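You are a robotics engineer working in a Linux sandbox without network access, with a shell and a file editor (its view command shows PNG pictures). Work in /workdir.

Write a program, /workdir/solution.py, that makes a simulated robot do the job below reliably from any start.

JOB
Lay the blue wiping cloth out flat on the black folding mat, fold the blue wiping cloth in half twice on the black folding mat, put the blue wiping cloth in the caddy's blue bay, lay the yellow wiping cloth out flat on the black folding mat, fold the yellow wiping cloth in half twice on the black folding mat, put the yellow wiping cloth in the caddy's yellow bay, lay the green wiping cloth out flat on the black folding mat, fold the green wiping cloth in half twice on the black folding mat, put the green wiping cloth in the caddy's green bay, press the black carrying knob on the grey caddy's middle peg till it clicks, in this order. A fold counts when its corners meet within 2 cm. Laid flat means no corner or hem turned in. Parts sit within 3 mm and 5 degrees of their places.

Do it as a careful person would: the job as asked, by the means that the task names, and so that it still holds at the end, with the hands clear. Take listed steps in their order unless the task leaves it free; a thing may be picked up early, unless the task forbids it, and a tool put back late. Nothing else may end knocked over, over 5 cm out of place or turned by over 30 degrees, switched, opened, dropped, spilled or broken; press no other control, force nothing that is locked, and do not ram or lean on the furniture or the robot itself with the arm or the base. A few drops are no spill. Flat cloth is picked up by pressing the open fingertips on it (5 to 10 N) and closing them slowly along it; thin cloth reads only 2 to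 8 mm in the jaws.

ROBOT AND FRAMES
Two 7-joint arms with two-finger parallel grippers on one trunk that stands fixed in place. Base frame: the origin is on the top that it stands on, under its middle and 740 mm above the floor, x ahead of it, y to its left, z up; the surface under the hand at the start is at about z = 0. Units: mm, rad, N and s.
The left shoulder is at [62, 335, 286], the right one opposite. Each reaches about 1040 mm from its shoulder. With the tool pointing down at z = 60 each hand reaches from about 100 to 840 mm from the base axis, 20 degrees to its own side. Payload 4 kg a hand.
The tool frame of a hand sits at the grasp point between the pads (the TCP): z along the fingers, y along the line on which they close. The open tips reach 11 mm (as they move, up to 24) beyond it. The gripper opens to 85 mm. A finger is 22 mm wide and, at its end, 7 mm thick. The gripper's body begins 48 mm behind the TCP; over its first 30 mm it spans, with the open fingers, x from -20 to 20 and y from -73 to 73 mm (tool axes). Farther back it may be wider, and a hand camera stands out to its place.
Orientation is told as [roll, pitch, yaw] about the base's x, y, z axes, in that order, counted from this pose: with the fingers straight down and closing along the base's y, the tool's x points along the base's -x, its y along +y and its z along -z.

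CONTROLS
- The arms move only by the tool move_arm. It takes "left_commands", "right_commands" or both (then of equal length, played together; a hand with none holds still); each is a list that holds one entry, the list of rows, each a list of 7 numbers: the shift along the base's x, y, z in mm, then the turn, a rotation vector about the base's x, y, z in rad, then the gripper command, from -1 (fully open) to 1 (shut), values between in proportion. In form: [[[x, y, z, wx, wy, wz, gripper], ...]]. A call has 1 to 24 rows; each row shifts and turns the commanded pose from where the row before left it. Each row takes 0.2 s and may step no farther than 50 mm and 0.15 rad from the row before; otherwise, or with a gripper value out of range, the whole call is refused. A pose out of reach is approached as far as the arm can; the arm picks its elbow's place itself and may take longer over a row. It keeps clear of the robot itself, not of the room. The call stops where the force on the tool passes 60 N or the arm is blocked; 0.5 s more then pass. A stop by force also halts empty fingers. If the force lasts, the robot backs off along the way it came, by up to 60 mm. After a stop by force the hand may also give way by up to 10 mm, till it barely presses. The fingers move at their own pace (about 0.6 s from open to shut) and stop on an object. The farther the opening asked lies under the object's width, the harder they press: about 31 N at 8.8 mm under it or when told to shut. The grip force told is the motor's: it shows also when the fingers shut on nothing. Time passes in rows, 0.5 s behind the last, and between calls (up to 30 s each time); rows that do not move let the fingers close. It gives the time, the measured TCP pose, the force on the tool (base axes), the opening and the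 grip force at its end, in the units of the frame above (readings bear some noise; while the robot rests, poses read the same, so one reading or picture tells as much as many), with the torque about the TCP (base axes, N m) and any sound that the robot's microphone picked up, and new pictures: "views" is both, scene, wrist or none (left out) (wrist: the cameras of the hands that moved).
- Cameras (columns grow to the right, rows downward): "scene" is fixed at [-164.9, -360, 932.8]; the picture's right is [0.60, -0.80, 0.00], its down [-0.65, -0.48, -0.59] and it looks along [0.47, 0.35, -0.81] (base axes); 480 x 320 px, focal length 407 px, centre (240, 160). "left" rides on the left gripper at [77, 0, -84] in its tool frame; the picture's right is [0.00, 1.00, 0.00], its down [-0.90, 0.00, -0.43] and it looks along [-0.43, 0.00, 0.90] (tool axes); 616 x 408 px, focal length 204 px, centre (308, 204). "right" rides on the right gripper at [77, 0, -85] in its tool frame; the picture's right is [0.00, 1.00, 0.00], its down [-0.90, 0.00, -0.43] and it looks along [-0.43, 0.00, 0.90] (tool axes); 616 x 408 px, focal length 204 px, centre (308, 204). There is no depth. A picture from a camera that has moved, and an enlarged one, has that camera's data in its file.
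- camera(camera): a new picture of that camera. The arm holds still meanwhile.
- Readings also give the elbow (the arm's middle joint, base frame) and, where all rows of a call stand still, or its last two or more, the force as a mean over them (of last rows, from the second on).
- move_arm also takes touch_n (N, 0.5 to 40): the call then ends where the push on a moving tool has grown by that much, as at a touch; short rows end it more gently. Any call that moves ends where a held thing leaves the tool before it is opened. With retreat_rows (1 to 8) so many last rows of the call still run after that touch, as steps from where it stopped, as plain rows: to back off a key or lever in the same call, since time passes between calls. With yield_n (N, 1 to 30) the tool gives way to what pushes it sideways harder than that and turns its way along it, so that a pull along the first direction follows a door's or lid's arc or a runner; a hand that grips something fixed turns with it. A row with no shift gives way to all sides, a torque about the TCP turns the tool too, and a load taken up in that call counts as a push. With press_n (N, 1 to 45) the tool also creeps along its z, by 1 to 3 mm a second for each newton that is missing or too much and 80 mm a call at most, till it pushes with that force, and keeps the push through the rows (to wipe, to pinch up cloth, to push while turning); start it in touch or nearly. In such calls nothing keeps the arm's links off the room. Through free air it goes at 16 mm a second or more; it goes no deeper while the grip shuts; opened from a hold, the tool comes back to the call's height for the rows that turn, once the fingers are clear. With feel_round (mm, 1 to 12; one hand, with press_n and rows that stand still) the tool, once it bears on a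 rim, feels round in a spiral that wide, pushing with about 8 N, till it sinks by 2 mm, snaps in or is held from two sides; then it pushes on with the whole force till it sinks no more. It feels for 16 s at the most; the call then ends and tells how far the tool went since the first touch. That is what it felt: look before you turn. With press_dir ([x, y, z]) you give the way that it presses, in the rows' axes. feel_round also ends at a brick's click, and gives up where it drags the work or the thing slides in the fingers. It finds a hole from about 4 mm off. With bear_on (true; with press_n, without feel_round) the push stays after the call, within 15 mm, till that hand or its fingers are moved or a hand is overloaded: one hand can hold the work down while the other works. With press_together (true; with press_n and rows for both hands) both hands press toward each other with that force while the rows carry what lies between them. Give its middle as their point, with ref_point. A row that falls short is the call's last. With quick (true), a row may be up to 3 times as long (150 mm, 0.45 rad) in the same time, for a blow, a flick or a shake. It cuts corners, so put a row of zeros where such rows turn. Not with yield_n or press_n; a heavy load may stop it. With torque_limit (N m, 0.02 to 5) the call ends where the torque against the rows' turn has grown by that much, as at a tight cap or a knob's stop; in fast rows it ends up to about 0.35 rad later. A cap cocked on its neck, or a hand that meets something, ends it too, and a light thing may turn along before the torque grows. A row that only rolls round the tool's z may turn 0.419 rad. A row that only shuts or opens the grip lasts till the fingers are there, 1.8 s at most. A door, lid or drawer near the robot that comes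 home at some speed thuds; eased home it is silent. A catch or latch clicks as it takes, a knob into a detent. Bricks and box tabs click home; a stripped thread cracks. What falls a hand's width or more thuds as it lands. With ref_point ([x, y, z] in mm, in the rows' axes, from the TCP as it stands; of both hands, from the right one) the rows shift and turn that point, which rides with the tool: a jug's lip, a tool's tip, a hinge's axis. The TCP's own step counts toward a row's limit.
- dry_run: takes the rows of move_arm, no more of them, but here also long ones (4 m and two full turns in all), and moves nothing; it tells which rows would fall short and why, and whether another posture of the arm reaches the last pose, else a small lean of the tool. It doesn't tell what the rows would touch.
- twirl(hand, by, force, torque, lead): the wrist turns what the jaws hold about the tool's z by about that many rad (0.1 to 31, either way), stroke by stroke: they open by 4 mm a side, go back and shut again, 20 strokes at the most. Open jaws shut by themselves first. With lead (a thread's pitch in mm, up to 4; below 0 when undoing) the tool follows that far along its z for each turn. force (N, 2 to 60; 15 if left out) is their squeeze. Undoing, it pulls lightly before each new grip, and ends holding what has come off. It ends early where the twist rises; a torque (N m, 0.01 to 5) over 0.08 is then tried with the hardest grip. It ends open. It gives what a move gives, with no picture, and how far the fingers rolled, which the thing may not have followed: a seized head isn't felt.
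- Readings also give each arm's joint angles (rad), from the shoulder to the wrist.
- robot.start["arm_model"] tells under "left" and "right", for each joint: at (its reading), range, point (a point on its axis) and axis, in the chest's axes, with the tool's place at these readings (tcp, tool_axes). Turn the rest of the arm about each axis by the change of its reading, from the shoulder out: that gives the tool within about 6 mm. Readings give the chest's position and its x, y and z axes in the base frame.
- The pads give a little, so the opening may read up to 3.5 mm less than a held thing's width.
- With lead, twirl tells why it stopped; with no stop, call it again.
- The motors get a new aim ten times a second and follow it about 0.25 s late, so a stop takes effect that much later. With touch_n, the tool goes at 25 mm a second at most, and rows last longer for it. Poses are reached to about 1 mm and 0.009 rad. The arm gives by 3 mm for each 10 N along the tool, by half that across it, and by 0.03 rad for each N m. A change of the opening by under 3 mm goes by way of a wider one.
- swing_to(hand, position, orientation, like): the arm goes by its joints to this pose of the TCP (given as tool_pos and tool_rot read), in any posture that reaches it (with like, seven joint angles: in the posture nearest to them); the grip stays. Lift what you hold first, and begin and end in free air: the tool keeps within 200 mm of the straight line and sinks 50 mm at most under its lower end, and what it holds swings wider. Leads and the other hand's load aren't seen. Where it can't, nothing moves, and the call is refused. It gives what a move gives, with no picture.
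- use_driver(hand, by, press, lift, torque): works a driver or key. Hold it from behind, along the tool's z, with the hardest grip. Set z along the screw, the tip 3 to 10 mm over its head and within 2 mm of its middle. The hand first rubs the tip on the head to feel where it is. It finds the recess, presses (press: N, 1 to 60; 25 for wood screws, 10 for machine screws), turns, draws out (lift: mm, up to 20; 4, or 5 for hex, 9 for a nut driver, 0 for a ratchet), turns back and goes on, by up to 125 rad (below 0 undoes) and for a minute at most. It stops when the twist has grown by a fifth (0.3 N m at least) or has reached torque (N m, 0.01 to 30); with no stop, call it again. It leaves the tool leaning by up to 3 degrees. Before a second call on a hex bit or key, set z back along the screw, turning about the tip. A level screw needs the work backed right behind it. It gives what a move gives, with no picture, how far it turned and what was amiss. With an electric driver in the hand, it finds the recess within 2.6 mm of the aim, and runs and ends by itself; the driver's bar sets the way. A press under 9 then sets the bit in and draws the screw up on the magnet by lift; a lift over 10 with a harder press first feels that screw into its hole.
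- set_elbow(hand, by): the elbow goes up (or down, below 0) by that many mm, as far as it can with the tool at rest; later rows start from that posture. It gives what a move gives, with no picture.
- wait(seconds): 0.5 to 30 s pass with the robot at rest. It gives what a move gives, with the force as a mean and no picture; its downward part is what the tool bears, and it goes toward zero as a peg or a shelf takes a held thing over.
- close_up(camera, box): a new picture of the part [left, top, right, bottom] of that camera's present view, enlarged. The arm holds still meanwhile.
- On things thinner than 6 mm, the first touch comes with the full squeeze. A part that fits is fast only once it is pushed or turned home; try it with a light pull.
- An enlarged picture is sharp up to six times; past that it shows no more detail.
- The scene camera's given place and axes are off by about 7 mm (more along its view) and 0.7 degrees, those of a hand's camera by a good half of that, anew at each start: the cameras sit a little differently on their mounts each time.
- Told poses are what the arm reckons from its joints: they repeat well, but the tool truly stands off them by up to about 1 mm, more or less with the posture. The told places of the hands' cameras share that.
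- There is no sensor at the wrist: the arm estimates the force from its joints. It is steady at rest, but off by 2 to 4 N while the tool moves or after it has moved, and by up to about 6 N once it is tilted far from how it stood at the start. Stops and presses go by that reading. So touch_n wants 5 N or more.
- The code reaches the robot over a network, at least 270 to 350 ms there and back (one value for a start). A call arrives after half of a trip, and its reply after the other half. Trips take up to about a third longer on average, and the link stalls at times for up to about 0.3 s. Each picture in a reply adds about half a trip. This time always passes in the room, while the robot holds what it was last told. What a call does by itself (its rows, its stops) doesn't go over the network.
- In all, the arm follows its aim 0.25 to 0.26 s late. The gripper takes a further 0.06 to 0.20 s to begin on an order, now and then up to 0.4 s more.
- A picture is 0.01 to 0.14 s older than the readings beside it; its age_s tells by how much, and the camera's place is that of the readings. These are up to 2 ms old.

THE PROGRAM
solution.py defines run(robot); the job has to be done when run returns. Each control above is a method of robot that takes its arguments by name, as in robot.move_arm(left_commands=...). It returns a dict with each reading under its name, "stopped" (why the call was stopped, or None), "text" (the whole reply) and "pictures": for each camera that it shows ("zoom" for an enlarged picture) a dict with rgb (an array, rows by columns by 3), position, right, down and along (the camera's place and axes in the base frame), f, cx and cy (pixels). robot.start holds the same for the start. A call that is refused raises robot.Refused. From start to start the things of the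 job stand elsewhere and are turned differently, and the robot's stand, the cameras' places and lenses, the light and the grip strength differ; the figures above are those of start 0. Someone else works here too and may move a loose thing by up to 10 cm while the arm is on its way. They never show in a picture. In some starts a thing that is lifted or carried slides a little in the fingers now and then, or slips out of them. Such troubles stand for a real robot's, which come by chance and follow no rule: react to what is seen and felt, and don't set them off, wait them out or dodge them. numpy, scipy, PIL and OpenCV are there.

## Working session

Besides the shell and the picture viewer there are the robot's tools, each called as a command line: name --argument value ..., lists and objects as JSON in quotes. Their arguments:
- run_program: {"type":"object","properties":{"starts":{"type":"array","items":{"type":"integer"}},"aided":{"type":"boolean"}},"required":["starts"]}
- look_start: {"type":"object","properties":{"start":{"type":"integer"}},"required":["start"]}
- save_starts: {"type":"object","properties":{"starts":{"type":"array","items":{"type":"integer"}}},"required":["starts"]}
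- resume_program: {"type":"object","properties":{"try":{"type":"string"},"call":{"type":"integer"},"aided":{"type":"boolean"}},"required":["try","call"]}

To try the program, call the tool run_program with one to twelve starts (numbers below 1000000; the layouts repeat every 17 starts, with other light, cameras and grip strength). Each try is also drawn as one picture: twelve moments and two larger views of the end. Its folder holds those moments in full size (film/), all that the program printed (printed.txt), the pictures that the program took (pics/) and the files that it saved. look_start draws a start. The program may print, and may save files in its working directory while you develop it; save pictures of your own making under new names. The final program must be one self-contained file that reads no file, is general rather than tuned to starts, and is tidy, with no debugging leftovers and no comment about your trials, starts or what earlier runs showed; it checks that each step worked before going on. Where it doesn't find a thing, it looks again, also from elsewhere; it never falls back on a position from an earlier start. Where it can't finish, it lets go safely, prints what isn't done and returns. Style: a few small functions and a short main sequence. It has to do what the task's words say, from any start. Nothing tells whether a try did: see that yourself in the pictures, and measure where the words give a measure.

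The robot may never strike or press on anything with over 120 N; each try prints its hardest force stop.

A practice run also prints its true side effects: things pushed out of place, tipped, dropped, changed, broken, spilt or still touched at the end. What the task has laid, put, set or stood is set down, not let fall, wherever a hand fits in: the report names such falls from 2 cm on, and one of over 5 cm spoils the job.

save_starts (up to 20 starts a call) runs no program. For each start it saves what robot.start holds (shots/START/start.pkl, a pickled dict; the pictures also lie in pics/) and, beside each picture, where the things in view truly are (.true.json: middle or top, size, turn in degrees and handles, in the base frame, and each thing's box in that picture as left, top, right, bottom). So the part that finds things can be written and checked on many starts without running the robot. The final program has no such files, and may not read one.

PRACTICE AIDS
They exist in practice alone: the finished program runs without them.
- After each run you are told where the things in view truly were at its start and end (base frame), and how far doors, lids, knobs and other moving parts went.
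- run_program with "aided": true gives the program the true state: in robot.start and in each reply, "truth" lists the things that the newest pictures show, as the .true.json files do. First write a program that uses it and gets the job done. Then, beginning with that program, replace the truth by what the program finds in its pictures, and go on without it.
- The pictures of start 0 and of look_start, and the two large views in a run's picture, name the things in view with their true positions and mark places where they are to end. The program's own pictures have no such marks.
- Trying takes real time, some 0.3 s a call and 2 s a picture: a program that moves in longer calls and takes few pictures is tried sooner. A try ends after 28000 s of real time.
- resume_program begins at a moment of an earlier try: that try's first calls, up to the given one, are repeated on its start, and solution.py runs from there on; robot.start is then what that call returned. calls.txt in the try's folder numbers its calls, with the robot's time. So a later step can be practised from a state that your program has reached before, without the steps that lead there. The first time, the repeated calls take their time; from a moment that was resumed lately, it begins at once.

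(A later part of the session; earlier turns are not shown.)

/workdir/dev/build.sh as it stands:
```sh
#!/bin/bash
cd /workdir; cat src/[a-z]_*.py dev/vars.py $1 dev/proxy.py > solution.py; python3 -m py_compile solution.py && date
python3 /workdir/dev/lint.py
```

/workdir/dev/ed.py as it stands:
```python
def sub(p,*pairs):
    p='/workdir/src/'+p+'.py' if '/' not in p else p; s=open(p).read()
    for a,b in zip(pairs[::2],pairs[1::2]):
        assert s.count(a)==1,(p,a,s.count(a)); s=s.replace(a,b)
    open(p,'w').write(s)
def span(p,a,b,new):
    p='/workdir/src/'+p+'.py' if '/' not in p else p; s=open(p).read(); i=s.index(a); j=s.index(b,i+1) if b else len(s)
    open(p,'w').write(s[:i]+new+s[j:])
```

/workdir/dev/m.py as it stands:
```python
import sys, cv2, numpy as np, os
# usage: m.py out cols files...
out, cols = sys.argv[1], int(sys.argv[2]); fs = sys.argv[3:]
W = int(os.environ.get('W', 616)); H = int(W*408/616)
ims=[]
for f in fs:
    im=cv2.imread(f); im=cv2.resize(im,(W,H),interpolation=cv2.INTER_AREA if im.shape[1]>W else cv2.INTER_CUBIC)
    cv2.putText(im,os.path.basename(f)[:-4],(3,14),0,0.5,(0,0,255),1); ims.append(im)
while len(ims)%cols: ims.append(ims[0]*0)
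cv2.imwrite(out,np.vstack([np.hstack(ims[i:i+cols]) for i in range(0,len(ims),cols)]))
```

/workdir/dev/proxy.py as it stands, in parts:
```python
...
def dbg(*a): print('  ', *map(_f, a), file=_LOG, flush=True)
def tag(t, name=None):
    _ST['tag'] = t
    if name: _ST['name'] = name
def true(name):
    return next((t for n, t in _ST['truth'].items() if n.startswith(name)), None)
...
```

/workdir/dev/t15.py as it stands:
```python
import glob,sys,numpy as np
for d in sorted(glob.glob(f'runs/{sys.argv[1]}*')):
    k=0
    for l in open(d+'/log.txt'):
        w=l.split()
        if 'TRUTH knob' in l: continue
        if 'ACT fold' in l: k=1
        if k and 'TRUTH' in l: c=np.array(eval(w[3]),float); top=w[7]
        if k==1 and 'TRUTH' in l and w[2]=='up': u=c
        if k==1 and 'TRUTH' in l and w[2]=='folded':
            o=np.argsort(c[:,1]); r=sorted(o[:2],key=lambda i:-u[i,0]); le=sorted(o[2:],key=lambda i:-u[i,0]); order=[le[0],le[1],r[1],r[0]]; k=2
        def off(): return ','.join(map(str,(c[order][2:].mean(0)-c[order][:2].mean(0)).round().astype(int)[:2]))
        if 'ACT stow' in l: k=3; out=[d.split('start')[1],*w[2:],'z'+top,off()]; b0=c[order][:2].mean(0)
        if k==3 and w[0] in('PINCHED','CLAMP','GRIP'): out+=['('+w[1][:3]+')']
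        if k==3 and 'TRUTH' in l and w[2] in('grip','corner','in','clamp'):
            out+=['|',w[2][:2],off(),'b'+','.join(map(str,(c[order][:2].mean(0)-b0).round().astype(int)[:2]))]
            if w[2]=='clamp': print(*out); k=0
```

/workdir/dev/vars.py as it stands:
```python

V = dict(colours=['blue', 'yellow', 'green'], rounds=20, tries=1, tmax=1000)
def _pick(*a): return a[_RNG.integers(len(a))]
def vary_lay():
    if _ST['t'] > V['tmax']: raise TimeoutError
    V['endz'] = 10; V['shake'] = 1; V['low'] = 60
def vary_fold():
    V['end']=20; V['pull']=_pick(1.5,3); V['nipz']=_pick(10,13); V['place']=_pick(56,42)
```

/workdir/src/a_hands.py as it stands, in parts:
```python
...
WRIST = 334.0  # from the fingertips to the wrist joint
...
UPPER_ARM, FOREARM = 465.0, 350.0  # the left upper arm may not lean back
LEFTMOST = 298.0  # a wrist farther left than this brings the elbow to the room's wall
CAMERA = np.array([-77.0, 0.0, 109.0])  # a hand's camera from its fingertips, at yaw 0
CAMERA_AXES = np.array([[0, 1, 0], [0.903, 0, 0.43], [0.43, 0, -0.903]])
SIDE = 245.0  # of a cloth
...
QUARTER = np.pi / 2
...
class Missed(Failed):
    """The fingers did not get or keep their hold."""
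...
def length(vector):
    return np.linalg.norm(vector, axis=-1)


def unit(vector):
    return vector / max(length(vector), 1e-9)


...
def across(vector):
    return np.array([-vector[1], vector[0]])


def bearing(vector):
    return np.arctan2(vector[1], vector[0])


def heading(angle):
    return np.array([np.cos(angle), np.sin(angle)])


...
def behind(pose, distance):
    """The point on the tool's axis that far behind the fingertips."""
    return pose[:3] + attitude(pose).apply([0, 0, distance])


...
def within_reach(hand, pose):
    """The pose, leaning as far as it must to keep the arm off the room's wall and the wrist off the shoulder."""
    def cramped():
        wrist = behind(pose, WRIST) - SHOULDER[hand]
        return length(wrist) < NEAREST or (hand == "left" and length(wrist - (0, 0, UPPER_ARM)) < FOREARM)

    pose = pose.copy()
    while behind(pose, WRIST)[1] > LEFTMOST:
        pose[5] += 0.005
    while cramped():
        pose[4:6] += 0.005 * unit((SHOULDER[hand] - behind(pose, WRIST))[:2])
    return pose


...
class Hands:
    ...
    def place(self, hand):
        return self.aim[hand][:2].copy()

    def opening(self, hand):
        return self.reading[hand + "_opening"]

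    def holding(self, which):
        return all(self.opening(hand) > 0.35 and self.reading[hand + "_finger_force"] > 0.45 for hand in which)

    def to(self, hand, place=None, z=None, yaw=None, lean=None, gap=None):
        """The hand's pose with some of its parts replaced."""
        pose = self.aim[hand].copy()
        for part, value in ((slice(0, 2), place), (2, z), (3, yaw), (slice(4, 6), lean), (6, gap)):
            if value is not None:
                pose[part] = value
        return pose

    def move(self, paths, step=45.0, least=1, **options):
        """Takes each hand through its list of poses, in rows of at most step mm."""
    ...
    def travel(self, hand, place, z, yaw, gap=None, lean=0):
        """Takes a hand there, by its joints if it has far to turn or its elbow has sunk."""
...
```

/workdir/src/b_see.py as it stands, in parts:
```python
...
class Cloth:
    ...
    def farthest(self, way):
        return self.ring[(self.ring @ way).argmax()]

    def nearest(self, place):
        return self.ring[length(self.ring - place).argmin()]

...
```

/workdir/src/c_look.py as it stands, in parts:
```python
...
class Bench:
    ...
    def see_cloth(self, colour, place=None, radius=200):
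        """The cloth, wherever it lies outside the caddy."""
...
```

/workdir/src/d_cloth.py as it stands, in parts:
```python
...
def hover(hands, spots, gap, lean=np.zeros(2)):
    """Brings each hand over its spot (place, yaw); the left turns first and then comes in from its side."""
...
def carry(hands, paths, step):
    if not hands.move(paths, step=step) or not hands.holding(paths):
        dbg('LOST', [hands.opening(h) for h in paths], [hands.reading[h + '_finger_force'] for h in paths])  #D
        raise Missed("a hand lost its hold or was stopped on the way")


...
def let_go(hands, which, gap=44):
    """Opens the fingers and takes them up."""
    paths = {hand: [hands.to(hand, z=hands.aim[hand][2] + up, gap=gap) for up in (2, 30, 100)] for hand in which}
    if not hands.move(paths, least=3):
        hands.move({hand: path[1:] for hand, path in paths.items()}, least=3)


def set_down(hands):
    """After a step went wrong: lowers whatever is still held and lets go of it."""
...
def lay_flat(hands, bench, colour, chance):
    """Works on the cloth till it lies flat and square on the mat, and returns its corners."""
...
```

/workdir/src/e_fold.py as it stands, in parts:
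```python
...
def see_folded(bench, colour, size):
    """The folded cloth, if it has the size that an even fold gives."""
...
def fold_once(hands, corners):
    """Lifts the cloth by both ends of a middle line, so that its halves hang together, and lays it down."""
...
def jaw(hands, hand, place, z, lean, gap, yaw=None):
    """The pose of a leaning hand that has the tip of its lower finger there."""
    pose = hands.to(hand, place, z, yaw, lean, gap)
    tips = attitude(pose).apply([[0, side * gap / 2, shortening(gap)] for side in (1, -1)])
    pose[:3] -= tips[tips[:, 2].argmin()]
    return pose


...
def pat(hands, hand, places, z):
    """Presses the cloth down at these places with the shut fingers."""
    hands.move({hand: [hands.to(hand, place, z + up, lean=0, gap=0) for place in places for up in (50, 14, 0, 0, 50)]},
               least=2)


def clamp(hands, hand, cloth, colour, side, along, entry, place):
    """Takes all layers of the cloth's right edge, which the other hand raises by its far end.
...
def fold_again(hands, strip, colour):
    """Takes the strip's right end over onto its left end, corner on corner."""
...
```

```bash
cd /workdir; grep -B6 -A1 "forearm on" runs/089_start14/log.txt | grep -v FAILED | cut -c1-200 | head -24; grep -B8 "passed its limit" runs/089_start8/log.txt | cut -c1-220 | head -10; python3 - <<'E'
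import pickle,numpy as np
from scipy.spatial.transform import Rotation as R
for s in (14,31,2,28,7,3):
    rec=pickle.load(open(f'runs/089_start{s}/log.pkl','rb')); o=[]
    for n,t,r in rec:
        if 'left_tool_pos' not in r: continue
        w=np.array(r['left_tool_pos'])+R.from_euler('xyz',r['left_tool_rot']).apply([0,0,310])
        if w[0]>640: o.append((n,*w.round().astype(int).tolist(),'S' if r.get('stopped') else ''))
    print(s,o[:14])
E
```

```text
#111 [612] t=336.6 move_  r=[404,-87,36] y-2.4 F[0,0,0] o=3.2/4.5 e[343,-275]
   GRIP 3.20
   TRUTH blue grip [[294,12,14],[293,12,10],[285,25,10],[284,25,3]] open 0.27 top 24 spread 16 c [345,-38,5] t 336
#112 [619] t=338.8 move_  r=[386,-84,89] y-2.4 F[0,-2,0] o=3.2/4.5 e[327,-435]
#113 [627] t=342.3 move_  l=[438,-20,92] y-1.6 F[1,0,0] o=60.0/0.1 e[402,136]
   TEXT the left forearm leant on something, up to 71 N
   TEXT stopped in row 4 (left hand): the arm was blocked (forearm on something outside); the commanded pose is now the measured one
#114 [629] t=343.3 move_  r=[386,-84,89] y-2.4 F[0,-1,0] o=3.2/4.1 e[327,-435]
--
#243 [1202] t=709.5 move_  r=[400,-86,34] y-2.5 F[0,0,0] o=1.6/28.2 e[345,-289]
   GRIP 1.60
   TRUTH blue grip [[297,35,7],[294,34,7],[299,34,16],[301,40,17]] open 0.26 top 19 spread 9 c [348,-27,6] t 709
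#244 [1209] t=711.6 move_  r=[380,-81,89] y-2.6 F[0,0,0] o=1.6/27.9 e[315,-388]
#245 [1216] t=714.1 move_  l=[457,-24,93] y-1.7 F[1,0,0] o=60.4/0.1 e[406,121]
   TEXT the left forearm leant on something, up to 59 N
   TEXT stopped in row 4 (left hand): the arm was blocked (forearm on something outside); the commanded pose is now the measured one
#246 [1219] t=715.1 move_  r=[380,-80,89] y-2.6 F[0,0,0] o=1.6/27.7 e[313,-387]
--
#455 [2281] t=1300.9 move_  r=[403,-83,33] y-2.4 F[0,0,0] o=2.0/28.3 e[343,-271]
   GRIP 2.00
   TRUTH yellow grip [[304,29,6],[296,28,3],[297,31,4],[301,32,5]] open 0.26 top 21 spread 8 c [352,-30,5] t 1300
#456 [2288] t=1303.1 move_  r=[383,-79,88] y-2.5 F[-1,0,0] o=2.0/27.3 e[329,-419]
#457 [2297] t=1306.3 move_  l=[439,-19,93] y-1.6 F[0,0,0] o=60.0/0.1 e[401,129]
   TEXT the left forearm leant on something, up to 50 N
#109 [572] t=317.3 move_  r=[292,25,81] y0.0 F[0,0,0] o=0.0/30.1 e[295,-200]
#110 [573] t=318.7 move_ bay r=[293,25,134] y0.0 F[0,-1,0] o=0.0/29.5 e[276,-227]
#111 [575] t=321.8 swing bay r=[420,-400,224] y-1.2 F[0,1,0] o=0.0/29.7 e[151,-373]
#112 [576] t=324.0 move_ bay l=[402,260,330] y1.6 F[1,1,1] o=30.5/0.0 e[98,312]
#113 [577] t=324.0 close bay 
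   spot 2.04
   disc 0.85
#114 [580] t=328.0 move_ bay l=[508,430,177] y1.6 F[0,-2,1] o=30.5/0.3 e[263,236]
   TEXT stopped in row 9 (left hand): the force on the tool passed its limit at 60 N (the readings are from after the stop); the commanded pose is now the measured one
   FAILED a move was stopped: stopped in row 9 (left hand): the force on the tool passed its limit at 60 N (the readings are from after the stop); the commanded pose is now the measured one
14 [(113, 649, -21, 320, 'S'), (114, 649, -21, 320, ''), (115, 649, -21, 320, ''), (116, 649, -21, 320, ''), (117, 649, -21, 320, ''), (118, 649, -21, 320, ''), (245, 660, -49, 326, 'S'), (246, 660, -48, 327, ''), (247, 660, -48, 327, ''), (248, 660, -48, 327, ''), (249, 660, -48, 327, ''), (250, 660, -48, 327, ''), (358, 657, -32, 315, ''), (457, 649, -31, 321, 'S')]
31 [(113, 659, -22, 316, ''), (274, 657, -25, 315, ''), (276, 647, -52, 270, ''), (418, 656, -9, 316, '')]
2 []
28 [(112, 665, -14, 316, ''), (208, 662, 2, 315, ''), (210, 644, -25, 270, ''), (343, 664, -22, 315, ''), (441, 656, -3, 316, '')]
7 [(142, 666, -30, 315, ''), (266, 668, -28, 315, ''), (385, 659, -23, 317, '')]
3 [(371, 665, -24, 313, ''), (513, 659, -17, 315, '')]
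```

```bash
cd /workdir; cat src/c_look.py src/f_knob.py; ls runs/089_start14 | grep -v '^c[0-9]'; ls runs/089_start14/film
```

```text
# ---------------------------------------------------------------- looking about

def look(hands, hand, centre, radius, level=0.0, height=306.0, turned=None, aside=0.0):
    """A picture from nearly straight above a place."""
    yaw = SIGN[hand] * (QUARTER * turned if turned else np.clip(SIGN[hand] * hands.aim[hand][3], 0.9, 4.75))
    hands.travel(hand, centre + heading(yaw) * (77 - 0.3 * radius) + aside * X, height, yaw)
    return hands.picture(hand, np.r_[centre, level], radius)


def search(what, places, find):
    """Looks at one place after the other till the thing is found."""
    for place in places:
        found = find(np.array(place, float))
        if found is not None:
            return found
    raise Failed(f"{what} was not found")


def around(centre, reach):
    return [centre + reach * way for way in (0, X, -X, -Y, 0.3 * Y)]


def park(hands, hand):
    """Takes an empty hand up and to its own side of the work."""
    place, shoulder = np.array([420.0, 200.0 if hand == "left" else -400.0]), SHOULDER[hand][:2]
    if hands.aim[hand][2] < 100:
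        hands.move({hand: [hands.to(hand, z=110)]})
    if length(hands.place("left") - hands.place("right")) < 190:
        hands.move({hand: [hands.to(hand, hands.place(hand) + 130 * SIGN[hand] * Y)]})
    if SIGN[hand] * (place - hands.place(hand))[1] > 1:
        yaw = hands.aim[hand][3] + bearing(place - shoulder) - bearing(hands.place(hand) - shoulder)
        hands.travel(hand, place, 200, yaw)


def calibrate(hands, hand, centre, radius, level, height, find):
    """Sees one thing from three poses, which tells how the camera sits on the hand."""
    terms, places = [], []
    for turned, aside in ((3, 0), (1, 0.35 * height), (1, -0.35 * height)):
        picture = look(hands, hand, centre, radius, level, height, turned, aside)
        found, eye = find(picture), picture["position"]
        if found is None:
            return None
        slope = (found - eye[:2]) / (eye[2] - level)
        terms.append(np.c_[np.eye(2), np.c_[np.eye(2), slope] @ attitude(hands.measured(hand)).as_matrix()])
        places.append(found)
    solution = np.linalg.lstsq(np.vstack(terms), np.concatenate(places), rcond=None)[0]
    dbg('CALIB', hand, np.round(solution, 1).tolist().__str__())  #D
    if length(solution[2:]) > 30:
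        return None
    hands.camera_error[hand] += solution[2:]
    return solution[:2]


class Bench:
    """Where the mat and the caddy stand."""

    def __init__(self, hands):
        self.hands = hands
        hands.swing("left", np.array([420.0, 220.0]), 280, QUARTER)
        hands.swing("right", np.array([400.0, -200.0]), 306, -QUARTER)
        tag('mat')  #D
        rough = search("the mat", around(np.array([340.0, -100.0]), 90), self.see_mat)
        middle = search("the mat's middle", around(rough.centre, 20), lambda place: calibrate(
            hands, "right", place, 220, 2, 306, lambda picture: getattr(find_mat(picture, place), "centre", None)))
        self.mat = search("the mat", around(middle, 20), self.see_mat)
        self.work = self.mat.centre + np.clip([360, -85] - self.mat.centre, -12, [25, 10])
        dbg('MAT', self.mat.centre, self.mat.size)  #D
        park(hands, "right")
        tag('caddy')  #D
        self.caddy = search("the caddy", around(np.array([360.0, 220.0]), 80), self.see_caddy)
        search("the peg", around(self.caddy, 10), lambda place: calibrate(
            hands, "left", place, 40, WALL, 130, lambda picture: find_peg(picture, place, 40)))

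    def see_mat(self, place):
        return find_mat(look(self.hands, "right", place, 240, turned=1), place)

    def see_caddy(self, place):
        """The caddy's middle, which lies between the two bays that are farthest apart."""
        plan = Plan(look(self.hands, "left", place, 240, turned=1), place)
        labels = [find_label(plan, colour) for colour in HUES]
        if None in labels:
            return None
        pairs = itertools.combinations([label.centre for label in labels], 2)
        middle = np.mean(max(pairs, key=lambda pair: length(pair[0] - pair[1])), axis=0)
        self.bays = {colour: label.axes @ (label.centre - middle) for colour, label in zip(HUES, labels)}
        self.axes = labels[0].axes
        return middle

    def see_bay(self, colour, places, height=306.0):
        """A bay's label, which also tells where the caddy stands by now."""
        label = search(f"the {colour} bay", places, lambda place: find_label(
            Plan(look(self.hands, "left", place, 220, height=height, turned=1), place), colour))
        self.caddy, self.axes = label.centre - self.bays[colour] @ label.axes, label.axes
        return label

    def see_knob(self):
        """The knob, found from afar and then measured from near by."""
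        def find(place):
            rough = find_knob(look(self.hands, "left", place, 230, turned=1), place, 230)
            return None if rough is None else find_knob(look(self.hands, "left", rough, 55, 51, 150, 1), rough, 55)

        park(self.hands, "right")
        return search("the knob", around(self.caddy + 40 * X, 120), find)

    def see_peg(self):
        self.caddy = search("the peg", around(self.caddy, 70), lambda place: find_peg(
            look(self.hands, "left", place, 50, WALL, 130, 1), place, 50))
        return self.caddy

    def see_cloth(self, colour, place=None, radius=200):
        """The cloth, wherever it lies outside the caddy."""
        def find(place, radius=240, again=True):
            plan = Plan(look(self.hands, "right", place, radius), place, radius + 20)
            outside = abs(plan.points - self.caddy).max(2) > 160
            rings = plan.outlines(plan.coloured(colour) & outside, 1500)
            cloth = Cloth(plan, rings[0]) if rings else None
            return find(cloth.centre, again=False) if cloth and again and not cloth.whole else cloth

        park(self.hands, "left")
        elsewhere = around(self.mat.centre - 280 * Y, 100) + around(self.mat.centre, 100)
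        return find(self.work if place is None else place, radius) or search(f"the {colour} cloth", elsewhere, find)


# ---------------------------------------------------------------- the knob

def over_knob(hands, place, z, gap):
    """The left hand's pose for a knob at that place; it leans so that the elbow keeps off the room's wall."""
    return hands.to("left", place + 2 * Y, z, QUARTER, 0.27 * Y, gap)


def has_knob(hands):
    return 31 < hands.opening("left") < 39


def pick_knob(hands, bench):
    for _ in range(4):
        tag('knob', 'black carry')  #D
        knob = bench.see_knob()
        dbg('KNOB', knob); tr('knob'); tag('')  #D
        hands.move({"left": [over_knob(hands, knob, z, 56) for z in (100, 62)]})
        if hands.move({"left": [over_knob(hands, knob, 40, 56)]}, step=5, touch_n=10) or hands.aim["left"][2] < 44:
            hands.move({"left": [hands.to("left", gap=0)]}, least=3)
            hands.move({"left": [hands.to("left", z=110)]}, step=25)
            if has_knob(hands):
                return
        let_go(hands, ["left"], 56)
    raise Failed("the knob could not be picked up")


def lower_knob(hands, place, above, lowest):
    """Brings the knob over a place and down till it bears on something."""
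    hands.move({"left": [over_knob(hands, place, z, 0) for z in (110, above)]}, step=25)
    hands.move({"left": [hands.to("left", z=lowest)]}, step=3, touch_n=6)


def stand_knob_aside(hands, bench):
    """Stands the held knob in the bay that has no label."""
    lower_knob(hands, bench.caddy - sum(bench.bays.values()) @ bench.axes, 55, 36)
    let_go(hands, ["left"], 56)


def clear_bay(hands, bench, colour):
    """Finds a bay, and takes the knob out of it if it stands there."""
    for _ in range(4):
        tag('bay')  #D
        knob = bench.see_knob()
        if abs(bench.axes @ (knob - bench.caddy) - bench.bays[colour]).max() > 82:
            return bench.see_bay(colour, around(bench.caddy - 20 * Y, 70))
        pick_knob(hands, bench)
        stand_knob_aside(hands, bench)
        tag('', colour)  #D
    raise Failed(f"the knob is in the {colour} bay")


def press_knob_on(hands, bench):
    """Sets the knob on the peg and presses till the click is heard."""
    for _ in range(5):
        pick_knob(hands, bench)
        tag('peg')  #D
        peg = bench.see_peg()
        dbg('PEG', peg); tag('')  #D
        hands.clicked = False
        lower_knob(hands, peg, 100, 72)
        for options in ({"press_n": 25, "feel_round": 6}, {"press_n": 40, "feel_round": 10}):
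            if has_knob(hands) and not hands.clicked:
                hands.move({"left": [hands.measured("left")]}, least=3, press_dir=[0, 0, -1], **options)
        tr('felt')  #D
        if hands.clicked:
            return let_go(hands, ["left"], 60)
        hands.move({"left": [hands.to("left", z=110)]}, step=5)
        if has_knob(hands):
            stand_knob_aside(hands, bench)
    raise Failed("the knob did not click onto the peg")


# ---------------------------------------------------------------- the job

def run(robot):
    hands, chance = Hands(robot), np.random.default_rng(0)
    to_do = [f"folding and stowing the {colour} cloth" for colour in HUES] + ["pressing the knob on"]
    try:
        bench = Bench(hands)
        for colour in V['colours']:
            put_away(hands, bench, colour, chance)
            to_do.pop(0)
        press_knob_on(hands, bench)
        dbg('DONE'); tag('final'); look(hands, "left", bench.caddy, 190, turned=1)  #D
    except (Failed, Stuck, robot.Refused) as trouble:
        print(f"Stopped: {trouble}. Not done: {', '.join(to_do)}.")
        with contextlib.suppress(Failed, Stuck, robot.Refused):
            set_down(hands)
calls.txt
film
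film.png
log.pkl
log.txt
pics
printed.txt
solution.py
00_0s.png
01_72s.png
02_105s.png
03_156s.png
04_247s.png
05_314s.png
06_459s.png
07_571s.png
08_787s.png
09_1079s.png
10_1198s.png
11_1332s.png
```

```bash
cd /workdir; W=560 python3 dev/m.py v/a.png 2 runs/089_start14/film/00_0s.png runs/089_start14/film/11_1332s.png shots/14/pics/*left.png shots/14/pics/*right.png; python3 - <<'E'
import json,glob
for s in (14,2,8,6):
    seen={}
    for f in glob.glob(f'shots/{s}/pics/*.true.json'):
        j=json.load(open(f)); j=j if isinstance(j,list) else j.get('things',j)
        for t in j: seen[t['name']]=(t.get('centre') or t.get('top'),t.get('size'))
    print(s,{k[:22]:v for k,v in seen.items() if 'cloth' not in k and 'bay' not in k})
E
```

```text
14 {'black folding mat': ([310.0, -95.0, 2.0], [300.0, 332.0]), 'black carrying knob': ([490.0, 304.0, 26.0], [36.0, 35.0, 50.0]), 'hairnet box': ([620.0, -460.0, 35.0], [140.0, 90.0, 70.0]), 'glove box': ([620.0, 140.0, 30.0], [200.0, 100.0, 60.0]), 'hand paste tin': ([620.0, -260.0, 30.0], [75.0, 75.0, 60.0]), 'grey caddy': ([310.0, 248.0, 27.0], [332.0, 332.0, 54.0]), 'swab box': ([620.0, -70.0, 23.0], [120.0, 70.0, 45.0])}
2 {'black folding mat': ([310.0, -95.0, 2.0], [300.0, 332.0]), 'black carrying knob': ([403.0, 284.0, 29.0], [36.0, 35.0, 50.0]), 'hairnet box': ([620.0, -460.0, 35.0], [140.0, 90.0, 70.0]), 'hand paste tin': ([620.0, -260.0, 30.0], [75.0, 75.0, 60.0]), 'glove box': ([620.0, 140.0, 30.0], [200.0, 100.0, 60.0]), 'swab box': ([620.0, -70.0, 23.0], [120.0, 70.0, 45.0]), 'grey caddy': ([310.0, 248.0, 27.0], [332.0, 332.0, 54.0])}
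8 {'black folding mat': ([360.0, -95.0, 2.0], [300.0, 332.0]), 'black carrying knob': ([510.0, 385.0, 29.0], [36.0, 35.0, 50.0]), 'glove box': ([670.0, 140.0, 30.0], [200.0, 100.0, 60.0]), 'hand paste tin': ([670.0, -260.0, 30.0], [75.0, 75.0, 60.0]), 'swab box': ([670.0, -70.0, 23.0], [120.0, 70.0, 45.0]), 'hairnet box': ([670.0, -460.0, 35.0], [140.0, 90.0, 70.0]), 'grey caddy': ([360.0, 248.0, 27.0], [332.0, 332.0, 54.0])}
6 {'black folding mat': ([360.0, -95.0, 2.0], [300.0, 332.0]), 'black carrying knob': ([474.0, 357.0, 29.0], [36.0, 35.0, 50.0]), 'grey caddy': ([360.0, 248.0, 27.0], [332.0, 332.0, 54.0]), 'glove box': ([670.0, 140.0, 30.0], [200.0, 100.0, 60.0]), 'hand paste tin': ([670.0, -260.0, 30.0], [75.0, 75.0, 60.0]), 'hairnet box': ([670.0, -460.0, 35.0], [140.0, 90.0, 70.0]), 'swab box': ([670.0, -70.0, 23.0], [120.0, 70.0, 45.0])}
```

View /workdir/v/a.png

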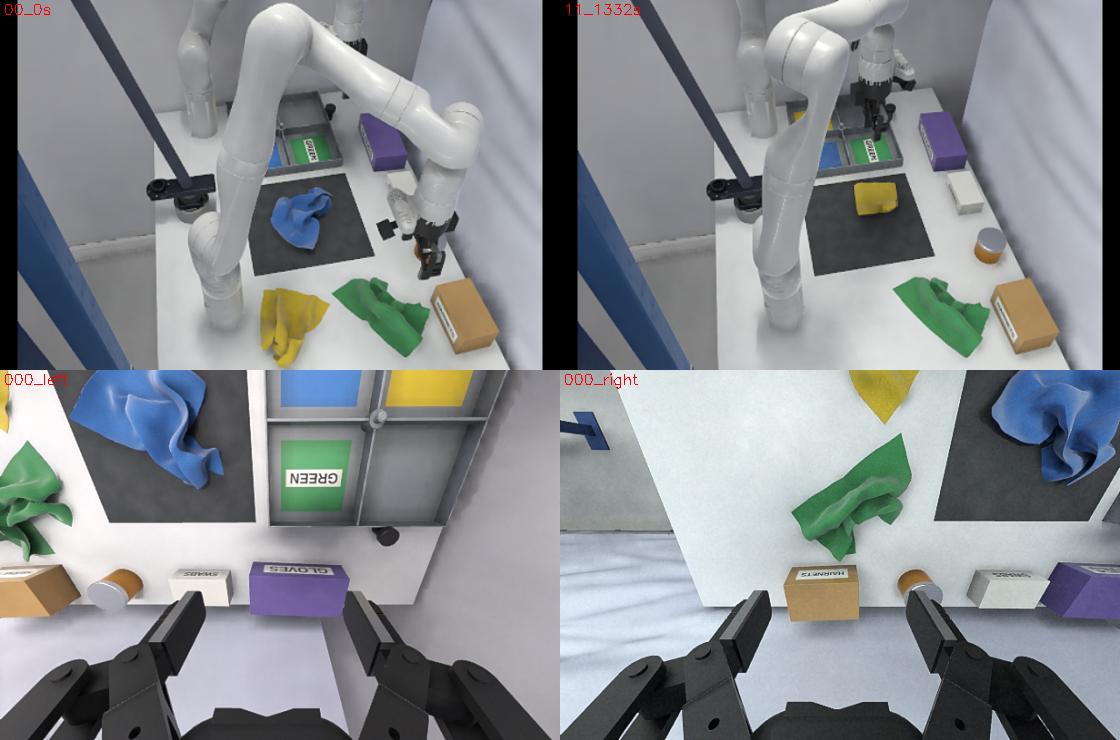

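```bash
cd /workdir; for d in runs/08[4589]*; do echo -n "$(basename $d | sed 's/_start/:/')=$(grep -B3 -m1 'ACT fold' $d/log.txt | grep -o ' t [0-9]*' | tail -1 | tr -d ' t') "; done; echo
python3 - <<'E'
exec(open('dev/ed.py').read())
sub('a_hands','''LEFTMOST = 298.0  # a wrist farther left than this brings the elbow to the room's wall
''','''WRIST_LIMIT = 625.0, 298.0  # a wrist farther ahead or farther left brings the arm to a wall of the room
''','''    while behind(pose, WRIST)[1] > LEFTMOST:
        pose[5] += 0.005
''','''    while (behind(pose, WRIST)[:2] > WRIST_LIMIT).any():
        pose[4:6] += 0.005 * (behind(pose, WRIST)[:2] > WRIST_LIMIT)
''',"off the room's wall and","off the room's walls and")
sub('c_look','''    hands.travel(hand, centre + heading(yaw) * (77 - 0.3 * radius) + aside * X, height, yaw)
''','''    place = centre + heading(yaw) * (77 - 0.3 * radius) + aside * X
    hands.travel(hand, np.minimum(place, (600, 410)), height, yaw)
''')
E
grep -n LEFTMOST src/*
cat > dev/n.py <<'E'
V['tmax']=420; V['colours']=['blue']
def press_knob_on(h,b): raise TimeoutError
S=[(-12,25,30,.3),(-12,3.6,30,.3)]
NIPS=dict(a=S+[(3,3.6,26,.3),(3,3.6,24,.3),(9,11,15,.3),(14,10,0,.3)],
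 b=S+[(3,3.6,30,.3),(3,3.6,30,.3),(9,10,28,.6),(12,11,24,.9),(13,10,0,.9)],
 c=[(-12,25,44,.3),(-12,3.6,44,.3),(10,3.6,44,.3),(10,3.6,44,.3),(17,10,36,.6),(21,11,26,.9),(22,10,0,.9)])
def put_away(hands,bench,colour,chance):
    c=lay_flat(hands,bench,colour,chance); vary_fold(); V['end']=_pick(20,14); fold_once(hands,c); strip=see_folded(bench, colour, (SIDE / 2, SIDE + 4))
    def cs(): return np.array(true('blue')['own_corners'],float)
    top=cs()[:,1]<cs()[:,1].mean()
    def off(): return (cs()[top].mean(0)-cs()[~top].mean(0))[:2]
    def sp(): return int(np.linalg.norm(cs()[:,None]-cs(),axis=2).max())
    fold_again(hands,strip,colour)
    kinds=list(_RNG.permutation(['Mb','Mc','Fb','Fc','Gb','Gc']))*2
    for kind in kinds:
        if _ST['t']>640: break
        tag('p'); pack=bench.see_cloth('blue',radius=160); tag(''); side,along=pack.box.axes; M=pack.farthest(side-along)
        if length(off())>11:
            o=off(); s0=sp(); p=cs()[top].mean(0)[:2]+45*(side-along); b0=cs()[~top].mean(0)[:2]
            hover(hands,{'right':(p,-QUARTER)},0); hands.move({'right':[hands.to('right',z=25),hands.to('right',z=11)]},least=2)
            hands.move({'right':[hands.to('right'),hands.to('right',p-0.8*o)]},step=4,least=3,press_n=3); hands.move({'right':[hands.to('right',z=110)]})
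            tag('p'); pack=bench.see_cloth('blue',radius=160); tag(''); side,along=pack.box.axes; M=pack.farthest(side-along)
            dbg('RES stroke',o,off(),'b',cs()[~top].mean(0)[:2]-b0,'sp',s0,sp())
        if sp()>30 or abs(pack.box.angle)>.4: break
        edge,inward={'M':(M,unit(along-side)),'F':(pack.nearest(M-20*side-10*along),along),'G':(pack.nearest(M+20*along+10*side),-side)}[kind[0]]
        o0,b0,s0=off(),cs()[~top].mean(0)[:2],sp(); out=['RES',kind,o0,'z',int(true('blue')['top_z'])]
        try:
            hands.travel("left", pack.centre + 100 * side + 240 * along, 150, bearing(-along))
            course=NIPS[kind[1]]; hand='right'
            hover(hands, {hand: (edge, bearing(across(inward)))}, course[0][2], 0.3 * inward)
            hands.move({hand: [jaw(hands, hand, edge + a * inward, z, l * inward, g) for a,z,g,l in course+course[-1:]]}, least=3)
            out+=['g',hands.opening(hand),off()-o0]
            if not hands.holding([hand]): raise Missed('nip')
            clamp(hands, "left", pack, colour, -along, -side, 66, 60)
            out+=['c',hands.opening('left'),off()-o0]
            p=hands.place('left'); b1=cs()[~top].mean(0)[:2]
            carry(hands,{'left':[hands.to('left',p-40*side,85,lean=-.7*side)]},15); out+=['up',off()-o0]
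            carry(hands,{'left':[hands.to('left',np.array([378.,-30]),12,lean=-.6*side)]},15); let_go(hands,['left'],20)
            out+=['laid',off()-o0,'sp',s0,sp()]
            pat(hands,'left',[np.array([385.,-30])],8)
        except (Failed,hands.robot.Refused) as e:
            out+=['FAIL',str(e)[:90]]; set_down(hands)
        dbg(*[np.round(v).astype(int).tolist().__str__().replace(' ','') if isinstance(v,np.ndarray) else v for v in out])
E
dev/build.sh dev/n.py
```

```text
084:0=303 084:1= 084:10=347 084:11=276 084:12=786 084:14=267 084:2=274 084:4=420 084:5=311 084:6=206 084:7=195 084:9=218 085:13=207 085:14=201 085:18=230 085:2= 085:23=208 085:25= 085:28=191 085:31=207 085:33=280 085:6=195 085:7=198 085:9=238 088:0=480 088:11=331 088:13=560 088:14=196 088:18=553 088:23=190 088:28=185 088:31=227 088:33=265 088:5=266 088:7=303 088:9=506 089:11=288 089:14=201 089:15=480 089:16=259 089:2= 089:23=200 089:28=189 089:3=314 089:31=208 089:5=519 089:7=265 089:8=223 
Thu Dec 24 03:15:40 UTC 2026
```

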